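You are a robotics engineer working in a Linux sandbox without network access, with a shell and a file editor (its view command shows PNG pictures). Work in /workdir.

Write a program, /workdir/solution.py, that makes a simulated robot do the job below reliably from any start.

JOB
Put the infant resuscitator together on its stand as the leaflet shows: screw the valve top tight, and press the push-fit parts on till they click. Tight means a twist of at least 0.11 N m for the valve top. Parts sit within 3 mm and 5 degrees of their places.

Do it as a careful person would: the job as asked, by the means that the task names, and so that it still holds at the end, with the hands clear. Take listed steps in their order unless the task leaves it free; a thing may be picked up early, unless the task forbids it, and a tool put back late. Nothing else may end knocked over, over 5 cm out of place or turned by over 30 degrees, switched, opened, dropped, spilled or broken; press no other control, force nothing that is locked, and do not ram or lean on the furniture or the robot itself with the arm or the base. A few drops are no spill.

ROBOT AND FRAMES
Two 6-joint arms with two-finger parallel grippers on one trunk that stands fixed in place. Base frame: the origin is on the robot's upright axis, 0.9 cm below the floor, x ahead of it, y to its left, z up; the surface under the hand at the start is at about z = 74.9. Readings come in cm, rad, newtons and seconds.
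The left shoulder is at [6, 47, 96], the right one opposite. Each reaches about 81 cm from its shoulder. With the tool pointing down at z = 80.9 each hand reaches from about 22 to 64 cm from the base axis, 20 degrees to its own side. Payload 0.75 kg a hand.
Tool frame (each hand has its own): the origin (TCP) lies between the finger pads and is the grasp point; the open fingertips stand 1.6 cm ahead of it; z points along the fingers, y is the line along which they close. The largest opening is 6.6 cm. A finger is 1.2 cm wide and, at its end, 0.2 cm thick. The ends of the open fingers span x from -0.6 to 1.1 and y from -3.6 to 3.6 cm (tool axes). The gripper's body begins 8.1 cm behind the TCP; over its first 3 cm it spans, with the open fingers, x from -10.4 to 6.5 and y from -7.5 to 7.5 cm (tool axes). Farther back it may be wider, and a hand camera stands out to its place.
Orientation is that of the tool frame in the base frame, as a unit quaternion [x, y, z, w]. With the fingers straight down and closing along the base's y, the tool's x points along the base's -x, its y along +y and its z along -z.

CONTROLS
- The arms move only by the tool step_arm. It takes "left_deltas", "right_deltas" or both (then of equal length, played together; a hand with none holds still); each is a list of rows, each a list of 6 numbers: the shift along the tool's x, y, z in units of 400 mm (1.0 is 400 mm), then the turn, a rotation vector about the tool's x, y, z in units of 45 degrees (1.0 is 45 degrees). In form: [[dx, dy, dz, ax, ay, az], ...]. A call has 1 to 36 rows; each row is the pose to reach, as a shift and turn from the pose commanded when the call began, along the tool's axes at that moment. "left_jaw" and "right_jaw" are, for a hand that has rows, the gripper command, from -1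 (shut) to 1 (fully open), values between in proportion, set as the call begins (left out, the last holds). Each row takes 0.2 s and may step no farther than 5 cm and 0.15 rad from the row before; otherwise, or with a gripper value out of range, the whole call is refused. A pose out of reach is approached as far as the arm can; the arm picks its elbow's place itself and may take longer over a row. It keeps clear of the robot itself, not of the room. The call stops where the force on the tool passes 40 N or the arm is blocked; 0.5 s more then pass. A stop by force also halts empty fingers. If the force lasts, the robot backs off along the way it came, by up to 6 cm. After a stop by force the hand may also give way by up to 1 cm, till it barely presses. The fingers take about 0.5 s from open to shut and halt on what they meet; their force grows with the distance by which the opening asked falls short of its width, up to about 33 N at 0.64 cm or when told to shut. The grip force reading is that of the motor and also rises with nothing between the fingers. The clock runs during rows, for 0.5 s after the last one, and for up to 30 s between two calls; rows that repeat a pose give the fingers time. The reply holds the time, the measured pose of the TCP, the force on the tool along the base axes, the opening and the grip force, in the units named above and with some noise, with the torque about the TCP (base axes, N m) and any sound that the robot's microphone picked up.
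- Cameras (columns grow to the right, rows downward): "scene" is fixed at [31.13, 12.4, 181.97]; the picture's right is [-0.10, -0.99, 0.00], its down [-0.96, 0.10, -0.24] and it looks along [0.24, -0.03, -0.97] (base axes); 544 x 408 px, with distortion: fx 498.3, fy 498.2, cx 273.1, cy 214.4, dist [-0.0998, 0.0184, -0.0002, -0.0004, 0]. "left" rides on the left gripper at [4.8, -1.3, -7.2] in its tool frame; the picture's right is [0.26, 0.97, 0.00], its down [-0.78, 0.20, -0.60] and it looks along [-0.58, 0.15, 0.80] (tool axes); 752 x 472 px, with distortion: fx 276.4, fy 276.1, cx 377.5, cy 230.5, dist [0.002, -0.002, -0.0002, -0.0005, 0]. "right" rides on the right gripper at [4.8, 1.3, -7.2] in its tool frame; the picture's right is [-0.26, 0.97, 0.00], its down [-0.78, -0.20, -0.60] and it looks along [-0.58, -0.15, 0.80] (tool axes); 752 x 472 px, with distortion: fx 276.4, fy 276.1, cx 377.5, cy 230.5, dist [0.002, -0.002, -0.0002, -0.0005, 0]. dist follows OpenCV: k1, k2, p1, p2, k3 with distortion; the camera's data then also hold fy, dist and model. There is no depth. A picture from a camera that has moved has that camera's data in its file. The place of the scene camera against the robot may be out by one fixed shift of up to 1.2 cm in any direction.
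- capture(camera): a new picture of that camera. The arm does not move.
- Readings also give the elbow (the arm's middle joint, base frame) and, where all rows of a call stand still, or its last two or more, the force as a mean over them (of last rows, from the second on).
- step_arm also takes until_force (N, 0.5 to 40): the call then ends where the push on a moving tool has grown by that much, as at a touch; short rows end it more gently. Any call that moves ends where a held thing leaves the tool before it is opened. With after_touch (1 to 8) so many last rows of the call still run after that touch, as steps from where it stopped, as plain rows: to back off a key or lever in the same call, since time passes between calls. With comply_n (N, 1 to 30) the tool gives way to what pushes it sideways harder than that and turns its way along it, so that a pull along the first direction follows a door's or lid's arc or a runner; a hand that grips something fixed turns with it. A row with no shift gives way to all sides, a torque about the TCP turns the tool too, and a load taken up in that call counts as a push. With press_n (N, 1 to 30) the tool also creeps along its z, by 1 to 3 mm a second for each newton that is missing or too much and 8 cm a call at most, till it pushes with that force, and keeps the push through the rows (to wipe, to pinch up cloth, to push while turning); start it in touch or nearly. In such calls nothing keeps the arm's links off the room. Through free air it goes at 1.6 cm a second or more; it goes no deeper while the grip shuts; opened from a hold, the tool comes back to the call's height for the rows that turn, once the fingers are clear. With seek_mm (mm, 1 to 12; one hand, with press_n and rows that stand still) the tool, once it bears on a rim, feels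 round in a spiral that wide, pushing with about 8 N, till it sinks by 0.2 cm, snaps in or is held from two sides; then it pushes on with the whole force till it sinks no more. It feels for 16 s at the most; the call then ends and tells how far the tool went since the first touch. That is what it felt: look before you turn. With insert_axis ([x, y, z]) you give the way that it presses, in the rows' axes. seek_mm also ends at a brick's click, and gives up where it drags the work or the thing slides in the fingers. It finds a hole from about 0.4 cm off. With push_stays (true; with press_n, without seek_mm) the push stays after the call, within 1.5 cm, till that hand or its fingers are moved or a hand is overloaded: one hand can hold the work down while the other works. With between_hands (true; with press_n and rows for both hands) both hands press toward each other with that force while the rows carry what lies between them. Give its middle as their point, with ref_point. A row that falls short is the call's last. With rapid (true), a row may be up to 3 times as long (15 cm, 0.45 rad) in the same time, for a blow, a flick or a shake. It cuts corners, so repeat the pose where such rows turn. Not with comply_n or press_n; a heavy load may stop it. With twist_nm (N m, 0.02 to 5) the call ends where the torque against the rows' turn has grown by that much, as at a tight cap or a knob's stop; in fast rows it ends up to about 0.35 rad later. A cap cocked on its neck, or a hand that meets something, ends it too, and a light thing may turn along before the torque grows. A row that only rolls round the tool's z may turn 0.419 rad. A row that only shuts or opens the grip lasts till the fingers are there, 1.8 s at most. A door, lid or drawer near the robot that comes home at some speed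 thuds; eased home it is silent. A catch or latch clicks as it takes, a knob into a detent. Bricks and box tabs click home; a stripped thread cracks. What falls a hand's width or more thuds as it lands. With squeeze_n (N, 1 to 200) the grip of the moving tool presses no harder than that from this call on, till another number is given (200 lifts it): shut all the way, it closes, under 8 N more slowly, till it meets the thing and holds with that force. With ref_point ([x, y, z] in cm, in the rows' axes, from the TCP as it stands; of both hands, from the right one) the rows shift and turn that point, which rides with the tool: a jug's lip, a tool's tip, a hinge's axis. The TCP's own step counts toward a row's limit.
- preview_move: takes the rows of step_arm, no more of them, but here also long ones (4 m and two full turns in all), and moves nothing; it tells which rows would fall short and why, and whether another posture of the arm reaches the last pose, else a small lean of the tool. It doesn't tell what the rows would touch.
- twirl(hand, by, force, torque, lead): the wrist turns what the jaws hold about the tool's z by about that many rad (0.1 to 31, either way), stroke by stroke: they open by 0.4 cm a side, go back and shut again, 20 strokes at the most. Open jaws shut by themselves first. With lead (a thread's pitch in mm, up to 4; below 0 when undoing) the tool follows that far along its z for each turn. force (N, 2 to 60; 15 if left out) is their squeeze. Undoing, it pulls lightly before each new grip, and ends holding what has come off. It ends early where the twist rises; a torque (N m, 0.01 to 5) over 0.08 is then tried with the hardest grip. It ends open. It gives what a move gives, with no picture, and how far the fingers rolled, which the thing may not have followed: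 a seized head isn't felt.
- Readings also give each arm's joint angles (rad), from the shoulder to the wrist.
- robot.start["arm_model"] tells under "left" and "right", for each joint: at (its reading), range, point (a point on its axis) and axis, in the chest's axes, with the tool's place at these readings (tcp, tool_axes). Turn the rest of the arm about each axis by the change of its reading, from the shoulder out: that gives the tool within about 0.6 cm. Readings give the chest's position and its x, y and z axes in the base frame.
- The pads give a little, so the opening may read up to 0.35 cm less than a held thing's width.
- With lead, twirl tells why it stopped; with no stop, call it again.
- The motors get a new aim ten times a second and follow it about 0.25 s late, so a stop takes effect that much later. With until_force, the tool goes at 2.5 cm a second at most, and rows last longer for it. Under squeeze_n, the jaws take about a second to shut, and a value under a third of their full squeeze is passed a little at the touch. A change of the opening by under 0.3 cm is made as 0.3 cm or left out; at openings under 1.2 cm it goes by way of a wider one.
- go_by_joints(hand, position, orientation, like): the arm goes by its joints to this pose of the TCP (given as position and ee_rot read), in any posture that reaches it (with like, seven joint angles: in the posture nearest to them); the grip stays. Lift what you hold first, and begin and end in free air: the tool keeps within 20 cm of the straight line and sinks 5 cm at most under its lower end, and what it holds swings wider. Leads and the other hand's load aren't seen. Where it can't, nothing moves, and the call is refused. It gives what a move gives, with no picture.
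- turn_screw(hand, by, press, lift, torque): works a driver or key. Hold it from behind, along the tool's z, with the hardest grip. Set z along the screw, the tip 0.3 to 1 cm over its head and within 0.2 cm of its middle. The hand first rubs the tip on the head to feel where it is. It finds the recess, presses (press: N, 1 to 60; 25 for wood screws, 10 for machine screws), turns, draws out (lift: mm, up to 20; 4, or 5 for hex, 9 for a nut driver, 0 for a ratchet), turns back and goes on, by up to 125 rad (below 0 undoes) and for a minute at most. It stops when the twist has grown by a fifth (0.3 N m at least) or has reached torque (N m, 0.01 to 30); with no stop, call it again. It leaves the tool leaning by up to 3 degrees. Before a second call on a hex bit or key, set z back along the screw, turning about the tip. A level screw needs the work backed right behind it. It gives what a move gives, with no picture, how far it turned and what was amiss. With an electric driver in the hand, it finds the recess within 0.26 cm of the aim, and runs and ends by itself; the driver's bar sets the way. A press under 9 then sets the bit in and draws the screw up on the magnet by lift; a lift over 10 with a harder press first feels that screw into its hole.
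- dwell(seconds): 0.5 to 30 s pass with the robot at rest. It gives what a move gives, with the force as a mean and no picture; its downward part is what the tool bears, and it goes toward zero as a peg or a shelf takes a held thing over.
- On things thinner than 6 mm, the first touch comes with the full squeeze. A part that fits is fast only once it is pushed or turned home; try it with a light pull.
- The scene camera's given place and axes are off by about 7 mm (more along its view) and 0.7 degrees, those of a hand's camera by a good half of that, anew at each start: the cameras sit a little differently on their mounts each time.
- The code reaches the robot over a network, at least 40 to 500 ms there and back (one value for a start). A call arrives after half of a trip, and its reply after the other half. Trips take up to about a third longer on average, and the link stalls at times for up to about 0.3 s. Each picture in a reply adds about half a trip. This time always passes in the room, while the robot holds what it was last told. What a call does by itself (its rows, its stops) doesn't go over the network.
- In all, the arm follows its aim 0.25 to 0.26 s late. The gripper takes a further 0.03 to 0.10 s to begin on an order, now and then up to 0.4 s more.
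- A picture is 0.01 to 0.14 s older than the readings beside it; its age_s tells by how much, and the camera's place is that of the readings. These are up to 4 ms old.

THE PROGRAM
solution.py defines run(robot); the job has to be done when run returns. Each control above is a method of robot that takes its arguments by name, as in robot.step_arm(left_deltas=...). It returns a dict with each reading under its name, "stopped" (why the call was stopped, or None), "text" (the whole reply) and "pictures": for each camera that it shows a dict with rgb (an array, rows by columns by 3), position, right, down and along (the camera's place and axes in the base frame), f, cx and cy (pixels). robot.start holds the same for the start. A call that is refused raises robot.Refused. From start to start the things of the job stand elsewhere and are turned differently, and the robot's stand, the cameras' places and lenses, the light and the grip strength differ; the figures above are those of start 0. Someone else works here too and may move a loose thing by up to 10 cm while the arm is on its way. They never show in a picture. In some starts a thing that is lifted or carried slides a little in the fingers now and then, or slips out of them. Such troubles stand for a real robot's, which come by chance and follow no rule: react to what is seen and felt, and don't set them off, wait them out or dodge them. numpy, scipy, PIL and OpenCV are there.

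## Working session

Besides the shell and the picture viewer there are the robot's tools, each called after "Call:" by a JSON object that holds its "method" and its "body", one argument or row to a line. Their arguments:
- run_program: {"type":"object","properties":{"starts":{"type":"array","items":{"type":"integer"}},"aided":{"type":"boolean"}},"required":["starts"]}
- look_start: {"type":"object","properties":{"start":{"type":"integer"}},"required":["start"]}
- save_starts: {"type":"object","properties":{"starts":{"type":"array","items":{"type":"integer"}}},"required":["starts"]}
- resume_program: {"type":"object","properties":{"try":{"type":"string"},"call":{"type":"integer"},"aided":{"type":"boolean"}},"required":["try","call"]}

Start 0 reads:
time_s: 0.0
left_position: [36.67, 19.85, 99.94]
left_ee_rot: [0.002, 1.0, 0.006, -0.006]
left_ft_force: [-0.2, -0.5, -0.9]
left_torque: [-0.05, -0.06, -0.01]
left_finger_gap: 6.59
left_grasp_force: 0.0
left_joint angles: [0.724, 0.194, 0.0, 1.522, 0.0, 1.443, 0.719]
left_elbow: [14.7, 39.29, 124.29]
right_position: [33.29, -11.61, 103.67]
right_ee_rot: [-0.002, 1.0, -0.006, -0.005]
right_ft_force: [-0.8, -0.7, -0.7]
right_torque: [-0.02, 0.07, 0.0]
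right_finger_gap: 6.59
right_grasp_force: 0.1
right_joint angles: [0.913, 0.318, 0.0, 1.22, 0.0, 1.62, 0.909]
right_elbow: [15.21, -35.11, 122.6]
chest position: [0.01, 0.0, 96.0]
chest axes: [[1.0, 0.0, 0.0], [0.0, 1.0, 0.0], [0.0, 0.0, 1.0]]
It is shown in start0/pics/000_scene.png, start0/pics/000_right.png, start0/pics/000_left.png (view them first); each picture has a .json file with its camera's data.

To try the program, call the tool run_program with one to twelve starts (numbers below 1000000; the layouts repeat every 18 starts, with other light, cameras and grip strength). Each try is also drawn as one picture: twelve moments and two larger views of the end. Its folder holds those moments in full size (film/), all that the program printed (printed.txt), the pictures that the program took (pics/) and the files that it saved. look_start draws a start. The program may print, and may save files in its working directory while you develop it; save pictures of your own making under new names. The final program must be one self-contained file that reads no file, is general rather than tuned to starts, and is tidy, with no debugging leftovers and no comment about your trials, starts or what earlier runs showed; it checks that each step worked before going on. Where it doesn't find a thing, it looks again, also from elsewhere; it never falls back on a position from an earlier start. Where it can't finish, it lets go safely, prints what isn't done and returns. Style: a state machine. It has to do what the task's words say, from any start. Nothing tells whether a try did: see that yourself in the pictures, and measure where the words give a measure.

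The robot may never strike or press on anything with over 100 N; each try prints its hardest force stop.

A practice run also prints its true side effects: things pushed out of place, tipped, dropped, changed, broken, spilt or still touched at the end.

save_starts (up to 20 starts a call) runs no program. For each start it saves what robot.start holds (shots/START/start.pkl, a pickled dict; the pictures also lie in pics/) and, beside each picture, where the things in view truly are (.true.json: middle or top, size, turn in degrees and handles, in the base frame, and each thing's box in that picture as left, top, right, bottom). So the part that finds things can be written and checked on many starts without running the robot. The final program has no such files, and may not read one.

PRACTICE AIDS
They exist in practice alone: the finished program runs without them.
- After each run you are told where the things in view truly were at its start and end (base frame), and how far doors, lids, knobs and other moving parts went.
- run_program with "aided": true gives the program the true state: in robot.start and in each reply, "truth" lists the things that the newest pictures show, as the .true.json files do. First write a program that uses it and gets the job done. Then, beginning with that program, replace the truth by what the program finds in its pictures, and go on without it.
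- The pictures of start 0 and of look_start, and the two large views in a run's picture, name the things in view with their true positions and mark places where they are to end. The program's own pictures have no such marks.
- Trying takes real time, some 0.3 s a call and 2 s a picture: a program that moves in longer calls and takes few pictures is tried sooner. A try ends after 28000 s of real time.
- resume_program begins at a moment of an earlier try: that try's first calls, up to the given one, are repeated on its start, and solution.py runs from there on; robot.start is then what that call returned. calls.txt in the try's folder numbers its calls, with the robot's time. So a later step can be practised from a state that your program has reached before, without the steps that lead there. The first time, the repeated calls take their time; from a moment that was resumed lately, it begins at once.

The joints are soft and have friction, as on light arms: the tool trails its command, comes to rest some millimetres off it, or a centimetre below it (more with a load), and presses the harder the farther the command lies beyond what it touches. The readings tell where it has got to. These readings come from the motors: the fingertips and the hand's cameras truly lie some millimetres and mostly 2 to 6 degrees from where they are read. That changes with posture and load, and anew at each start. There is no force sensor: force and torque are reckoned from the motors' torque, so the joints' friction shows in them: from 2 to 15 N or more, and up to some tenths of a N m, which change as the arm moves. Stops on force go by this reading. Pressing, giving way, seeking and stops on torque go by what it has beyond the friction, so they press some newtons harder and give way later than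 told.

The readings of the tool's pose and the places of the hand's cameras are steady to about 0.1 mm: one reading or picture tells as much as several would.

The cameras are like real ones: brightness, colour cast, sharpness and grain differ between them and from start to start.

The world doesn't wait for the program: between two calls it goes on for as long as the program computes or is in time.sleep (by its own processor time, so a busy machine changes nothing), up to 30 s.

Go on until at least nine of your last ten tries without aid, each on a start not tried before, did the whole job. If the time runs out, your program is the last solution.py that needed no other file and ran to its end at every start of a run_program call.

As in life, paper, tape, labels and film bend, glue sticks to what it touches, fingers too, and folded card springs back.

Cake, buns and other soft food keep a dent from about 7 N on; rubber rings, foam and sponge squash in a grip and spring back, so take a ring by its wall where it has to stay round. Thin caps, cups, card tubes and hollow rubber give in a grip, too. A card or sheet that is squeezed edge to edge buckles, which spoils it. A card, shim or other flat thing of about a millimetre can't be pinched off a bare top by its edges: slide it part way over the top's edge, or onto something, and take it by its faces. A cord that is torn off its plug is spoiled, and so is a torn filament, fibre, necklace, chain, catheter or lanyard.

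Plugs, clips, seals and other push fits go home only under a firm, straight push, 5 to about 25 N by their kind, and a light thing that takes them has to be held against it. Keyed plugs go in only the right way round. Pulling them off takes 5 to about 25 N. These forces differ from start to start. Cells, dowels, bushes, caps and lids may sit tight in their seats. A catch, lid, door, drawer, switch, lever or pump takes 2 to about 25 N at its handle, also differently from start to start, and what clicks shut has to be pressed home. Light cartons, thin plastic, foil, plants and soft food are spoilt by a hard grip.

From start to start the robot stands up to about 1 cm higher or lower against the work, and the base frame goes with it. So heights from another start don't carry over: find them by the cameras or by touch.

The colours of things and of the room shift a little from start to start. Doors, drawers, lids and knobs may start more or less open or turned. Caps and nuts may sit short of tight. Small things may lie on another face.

```bash
cd /workdir && ls -laR . | head -50 && cat start0/pics/*.json; nproc; free -g; python3 -c "import cv2, numpy, scipy; print(cv2.__version__, numpy.__version__, scipy.__version__)"
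```

```text
.:
total 16
drwxr-xr-x  4 agent agent 4096 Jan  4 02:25 .
drwxr-xr-x 22 root  root  4096 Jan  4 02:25 ..
drwxr-xr-x  2 agent agent 4096 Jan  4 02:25 pics
drwxr-xr-x  3 agent agent 4096 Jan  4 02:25 start0

./pics:
total 8
drwxr-xr-x 2 agent agent 4096 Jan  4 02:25 .
drwxr-xr-x 4 agent agent 4096 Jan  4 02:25 ..

./start0:
total 12
drwxr-xr-x 3 agent agent 4096 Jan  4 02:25 .
drwxr-xr-x 4 agent agent 4096 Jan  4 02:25 ..
drwxr-xr-x 2 agent agent 4096 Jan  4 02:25 pics

./start0/pics:
total 1288
drwxr-xr-x 2 agent agent   4096 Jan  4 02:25 .
drwxr-xr-x 3 agent agent   4096 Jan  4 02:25 ..
-rw-r--r-- 1 agent agent    270 Jan  1  1970 000_left.json
-rw-r--r-- 1 agent agent 525052 Jan  1  1970 000_left.png
-rw-r--r-- 1 agent agent    274 Jan  1  1970 000_right.json
-rw-r--r-- 1 agent agent 417248 Jan  1  1970 000_right.png
-rw-r--r-- 1 agent agent    276 Jan  1  1970 000_scene.json
-rw-r--r-- 1 agent agent 348688 Jan  1  1970 000_scene.png
{"position": [31.95, 18.49, 107.26], "right": [-0.2521, 0.9676, 0.0134], "down": [0.784, 0.1961, 0.589], "along": [0.5673, 0.159, -0.808], "f": 276.4, "cx": 377.5, "cy": 230.5, "fy": 276.1, "dist": [0.002, -0.002, -0.0002, -0.0005, 0], "model": "radial", "age_s": 0.045}{"position": [28.56, -10.23, 111.08], "right": [0.2521, 0.9675, -0.0161], "down": [0.782, -0.1939, 0.5924], "along": [0.5701, -0.162, -0.8055], "f": 276.4, "cx": 377.5, "cy": 230.5, "fy": 276.1, "dist": [0.002, -0.002, -0.0002, -0.0005, 0], "model": "radial", "age_s": 0.04}{"position": [31.13, 12.4, 181.97], "right": [-0.1035, -0.9946, 0.0], "down": [-0.9644, 0.1003, -0.2446], "along": [0.2432, -0.0253, -0.9696], "f": 498.3, "cx": 273.1, "cy": 214.4, "fy": 498.2, "dist": [-0.0998, 0.0184, -0.0002, -0.0004, 0], "model": "radial", "age_s": 0.037}2
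               total        used        free      shared  buff/cache   available
Mem:               3           0           3           0           0           3
Swap:              0           0           0
4.12.0 2.3.5 1.16.1
```

View /workdir/start0/pics/000_scene.png

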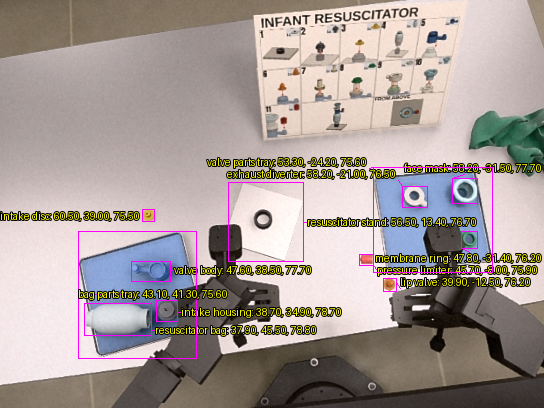

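View /workdir/start0/pics/000_right.png

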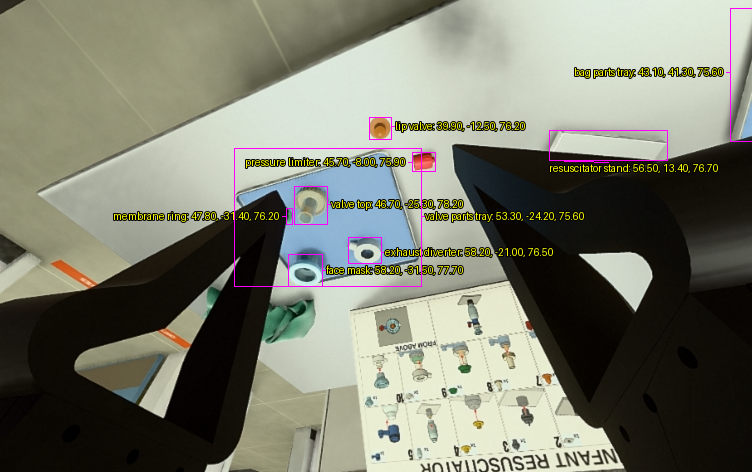

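View /workdir/start0/pics/000_left.png

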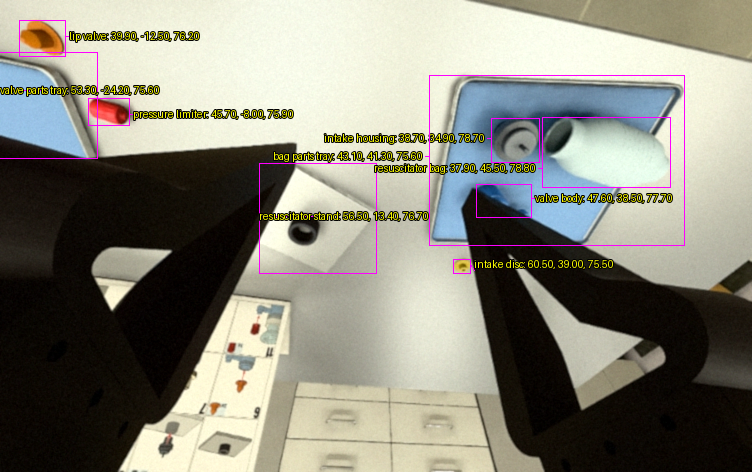

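Call:
{"method": "save_starts", "body": {
  "starts": [0,1,2,3,4,5,6,7,8,9,10,11,12,13,14,15,16,17]
}}

```text
shots/0: start.pkl, pics/000_scene.true.json, pics/000_right.true.json, pics/000_left.true.json
shots/1: start.pkl, pics/000_scene.true.json, pics/000_right.true.json, pics/000_left.true.json
shots/2: start.pkl, pics/000_scene.true.json, pics/000_right.true.json, pics/000_left.true.json
shots/3: start.pkl, pics/000_scene.true.json, pics/000_right.true.json, pics/000_left.true.json
shots/4: start.pkl, pics/000_scene.true.json, pics/000_right.true.json, pics/000_left.true.json
shots/5: start.pkl, pics/000_scene.true.json, pics/000_right.true.json, pics/000_left.true.json
shots/6: start.pkl, pics/000_scene.true.json, pics/000_right.true.json, pics/000_left.true.json
shots/7: start.pkl, pics/000_scene.true.json, pics/000_right.true.json, pics/000_left.true.json
shots/8: start.pkl, pics/000_scene.true.json, pics/000_right.true.json, pics/000_left.true.json
shots/9: start.pkl, pics/000_scene.true.json, pics/000_right.true.json, pics/000_left.true.json
shots/10: start.pkl, pics/000_scene.true.json, pics/000_right.true.json, pics/000_left.true.json
shots/11: start.pkl, pics/000_scene.true.json, pics/000_right.true.json, pics/000_left.true.json
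shots/12: start.pkl, pics/000_scene.true.json, pics/000_right.true.json, pics/000_left.true.json
shots/13: start.pkl, pics/000_scene.true.json, pics/000_right.true.json, pics/000_left.true.json
shots/14: start.pkl, pics/000_scene.true.json, pics/000_right.true.json, pics/000_left.true.json
shots/15: start.pkl, pics/000_scene.true.json, pics/000_right.true.json, pics/000_left.true.json
shots/16: start.pkl, pics/000_scene.true.json, pics/000_right.true.json, pics/000_left.true.json
shots/17: start.pkl, pics/000_scene.true.json, pics/000_right.true.json, pics/000_left.true.json
```

Call:
{"method": "look_start", "body": {
  "start": 1
}}

```text
time_s: 0.0
left_position: [34.88, 4.67, 100.5]
left_ee_rot: [0.003, 1.0, 0.008, -0.004]
left_ft_force: [0.4, -0.2, 0.5]
left_torque: [0.01, 0.0, 0.02]
left_finger_gap: 6.59
left_grasp_force: 0.0
left_joint angles: [0.972, 0.595, 0.0, 0.878, 0.0, 1.688, 0.965]
left_elbow: [18.31, 28.99, 117.49]
right_position: [38.15, -36.97, 102.61]
right_ee_rot: [0.0, 1.0, -0.002, -0.006]
right_ft_force: [0.7, 0.7, 0.0]
right_torque: [0.01, -0.03, -0.02]
right_finger_gap: 6.59
right_grasp_force: 0.0
right_joint angles: [0.302, -0.059, 0.0, 1.754, 0.002, 1.461, 0.3]
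right_elbow: [10.0, -45.8, 126.29]
chest position: [-0.0, -0.02, 95.99]
chest axes: [[1.0, 0.0, 0.0], [0.0, 1.0, 0.0], [0.0, 0.0, 1.0]]
pictures: runs/002_start1/pics/000_scene.png, runs/002_start1/pics/000_right.png, runs/002_start1/pics/000_left.png
```

```bash
cd /workdir && ls -R shots/0 runs; cat shots/0/pics/000_scene.true.json; echo; python3 -c "
import pickle
d=pickle.load(open('shots/0/start.pkl','rb'))
for k,v in d.items():
    if k=='pictures':
        for c,p in v.items(): print(c,{a:(b.shape if a=='rgb' else b) for a,b in p.items()})
    else: print(k,':',v)
"
```

```text
runs:
002_start1

runs/002_start1:
pics

runs/002_start1/pics:
000_left.json
000_left.png
000_right.json
000_right.png
000_scene.json
000_scene.png

shots/0:
pics
start.pkl

shots/0/pics:
000_left.json
000_left.png
000_left.true.json
000_right.json
000_right.png
000_right.true.json
000_scene.json
000_scene.png
000_scene.true.json
{"time_s": 0.0, "things": [{"name": "resuscitator stand", "centre": [56.5, 13.4, 76.7], "size": [14.4, 14.4, 3.6], "yaw": 157.0, "tilt": 0, "foot_top_z": [74.9, 78.5], "box": [228, 182, 303, 261]}, {"name": "intake housing", "centre": [38.7, 34.9, 78.7], "size": [4.4, 4.4, 6.0], "yaw": -80.0, "tilt": 0, "foot_top_z": [75.7, 81.7], "box": [156, 300, 177, 321]}, {"name": "intake disc", "centre": [60.5, 39.0, 75.5], "size": [2.8, 2.8, 1.2], "yaw": 126.0, "tilt": 0, "foot_top_z": [74.9, 76.1], "box": [142, 209, 154, 221]}, {"name": "lip valve", "centre": [39.9, -12.5, 76.2], "size": [2.8, 2.8, 2.5], "yaw": -172.0, "tilt": 0, "foot_top_z": [74.9, 77.4], "box": [383, 278, 396, 291]}, {"name": "membrane ring", "centre": [47.8, -31.4, 76.2], "size": [3.8, 3.8, 1.1], "yaw": -90.0, "tilt": 0, "foot_top_z": [75.7, 76.8], "box": [461, 231, 477, 248]}, {"name": "resuscitator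 bag", "centre": [37.9, 45.5, 78.8], "size": [6.2, 6.2, 13.0], "yaw": 86.0, "tilt": 90, "foot_top_z": [75.7, 81.9], "box": [84, 303, 151, 335]}, {"name": "valve body", "centre": [47.6, 38.5, 77.7], "size": [8.0, 4.0, 4.0], "yaw": 79.0, "tilt": 0, "foot_top_z": [75.7, 79.7], "box": [131, 261, 170, 281]}, {"name": "valve top", "centre": [46.7, -25.3, 78.2], "size": [4.5, 4.5, 5.0], "yaw": 77.0, "tilt": 0, "foot_top_z": [75.7, 80.7]}, {"name": "exhaust diverter", "centre": [58.2, -21.0, 76.5], "size": [5.6, 4.5, 1.7], "yaw": 48.0, "tilt": 0, "foot_top_z": [75.7, 77.4], "box": [402, 186, 427, 207]}, {"name": "face mask", "centre": [58.2, -31.5, 77.7], "size": [5.6, 5.6, 4.0], "yaw": 135.0, "tilt": 0, "foot_top_z": [75.7, 79.7], "box": [452, 178, 477, 203]}, {"name": "pressure limiter", "centre": [45.7, -8.0, 75.9], "size": [2.1, 2.1, 2.8], "yaw": 83.0, "tilt": 90, "foot_top_z": [74.9, 77.0], "box": [359, 254, 373, 265]}, {"name": "bag parts tray", "centre": [43.1, 41.3, 75.6], "size": [24.0, 22.0, 1.4], "yaw": -80.0, "tilt": 0, "foot_top_z": [74.9, 76.3], "box": [78, 231, 196, 358]}, {"name": "valve parts tray", "centre": [53.3, -24.2, 75.6], "size": [24.0, 22.0, 1.4], "yaw": -90.0, "tilt": 0, "foot_top_z": [74.9, 76.3], "box": [373, 167, 492, 272]}]}
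stopped : None
text : time_s: 0.0
left_position: [36.67, 19.85, 99.94]
left_ee_rot: [0.002, 1.0, 0.006, -0.006]
left_ft_force: [-0.2, -0.5, -0.9]
left_torque: [-0.05, -0.06, -0.01]
left_finger_gap: 6.59
left_grasp_force: 0.0
left_joint angles: [0.724, 0.194, 0.0, 1.522, 0.0, 1.443, 0.719]
left_elbow: [14.7, 39.29, 124.29]
right_position: [33.29, -11.61, 103.67]
right_ee_rot: [-0.002, 1.0, -0.006, -0.005]
right_ft_force: [-0.8, -0.7, -0.7]
right_torque: [-0.02, 0.07, 0.0]
right_finger_gap: 6.59
right_grasp_force: 0.1
right_joint angles: [0.913, 0.318, 0.0, 1.22, 0.0, 1.62, 0.909]
right_elbow: [15.21, -35.11, 122.6]
chest position: [0.01, 0.0, 96.0]
chest axes: [[1.0, 0.0, 0.0], [0.0, 1.0, 0.0], [0.0, 0.0, 1.0]]
time_s : 0.0
left_position : [36.67, 19.85, 99.94]
left_ee_rot : [0.002, 1.0, 0.006, -0.006]
left_ft_force : [-0.2, -0.5, -0.9]
left_torque : [-0.05, -0.06, -0.01]
left_finger_gap : 6.59
left_grasp_force : 0.0
left_joint angles : [0.724, 0.194, 0.0, 1.522, 0.0, 1.443, 0.719]
left_elbow : [14.7, 39.29, 124.29]
right_position : [33.29, -11.61, 103.67]
right_ee_rot : [-0.002, 1.0, -0.006, -0.005]
right_ft_force : [-0.8, -0.7, -0.7]
right_torque : [-0.02, 0.07, 0.0]
right_finger_gap : 6.59
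right_grasp_force : 0.1
right_joint angles : [0.913, 0.318, 0.0, 1.22, 0.0, 1.62, 0.909]
right_elbow : [15.21, -35.11, 122.6]
chest position : [0.01, 0.0, 96.0]
chest axes : [[1.0, 0.0, 0.0], [0.0, 1.0, 0.0], [0.0, 0.0, 1.0]]
scene {'position': array([ 31.13,  12.4 , 181.97]), 'right': array([-0.1035, -0.9946,  0.    ]), 'down': array([-0.9644,  0.1003, -0.2446]), 'along': array([ 0.2432, -0.0253, -0.9696]), 'f': 498.3, 'cx': 273.1, 'cy': 214.4, 'fy': 498.2, 'dist': array([-0.0998,  0.0184, -0.0002, -0.0004,  0.    ]), 'model': 'radial', 'age_s': 0.037, 'rgb': (408, 544, 3)}
right {'position': array([ 28.56, -10.23, 111.08]), 'right': array([ 0.2521,  0.9675, -0.0161]), 'down': array([ 0.782 , -0.1939,  0.5924]), 'along': array([ 0.5701, -0.162 , -0.8055]), 'f': 276.4, 'cx': 377.5, 'cy': 230.5, 'fy': 276.1, 'dist': array([ 0.002 , -0.002 , -0.0002, -0.0005,  0.    ]), 'model': 'radial', 'age_s': 0.04, 'rgb': (472, 752, 3)}
left {'position': array([ 31.95,  18.49, 107.26]), 'right': array([-0.2521,  0.9676,  0.0134]), 'down': array([0.784 , 0.1961, 0.589 ]), 'along': array([ 0.5673,  0.159 , -0.808 ]), 'f': 276.4, 'cx': 377.5, 'cy': 230.5, 'fy': 276.1, 'dist': array([ 0.002 , -0.002 , -0.0002, -0.0005,  0.    ]), 'model': 'radial', 'age_s': 0.045, 'rgb': (472, 752, 3)}
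arm_model : {'left': {'at': [0.72449, 0.19443, 0.00017, 1.52228, -0.00035, 1.44339, 0.71977], 'range': [[-3.05433, 3.05433], [-1.81514, 1.22173], [0.0, 0.0], [0.03491, 3.10669], [-3.05433, 3.05433], [-1.8326, 2.19911], [-3.05433, 3.05433]], 'point': [[6.0, 47.0, -4.81], [6.0, 47.0, 0.0], [6.0, 47.0, 0.0], [14.71, 39.29, 28.28], [29.53, 26.17, 25.38], [36.94, 19.61, 23.92], [36.8, 19.75, 13.45]], 'axis': [[0.0, 0.0, -1.0], [0.6628, 0.7488, 0.0], [0.0, 0.0, 0.0], [0.6628, 0.7488, 0.0], [-0.7408, 0.6558, 0.1454], [0.6628, 0.7488, 0.0004], [0.0136, -0.0125, 0.9998]], 'slides': [False, False, False, False, False, False, False], 'tcp': [36.68, 19.86, 3.95], 'tool_axes': [[-0.9999, 0.004, 0.0128], [0.0042, 0.9999, 0.0125], [-0.0128, 0.0125, -0.9998]]}, 'right': {'at': [0.91351, 0.31748, 0.0, 1.21999, 0.00052, 1.62054, 0.90879], 'range': [[-3.05433, 3.05433], [-1.81514, 1.22173], [0.0, 0.0], [0.03491, 3.10669], [-3.05433, 3.05433], [-1.8326, 2.19911], [-3.05433, 3.05433]], 'point': [[6.0, -47.0, -4.8], [6.0, -47.0, 0.0], [6.0, -47.0, 0.0], [15.18, -35.11, 26.64], [27.39, -19.28, 27.31], [33.5, -11.37, 27.64], [33.39, -11.5, 17.16]], 'axis': [[0.0, 0.0, 1.0], [-0.7916, 0.611, 0.0], [0.0, 0.0, 0.0], [-0.7916, 0.611, 0.0], [0.6106, 0.7912, 0.0332], [-0.7917, 0.611, 0.0005], [-0.0104, -0.0127, -0.9999]], 'slides': [False, False, False, False, False, False, False], 'tcp': [33.3, -11.62, 7.67], 'tool_axes': [[-0.9999, -0.004, 0.0097], [-0.0041, 0.9999, -0.0127], [-0.0097, -0.0127, -0.9999]]}}
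```

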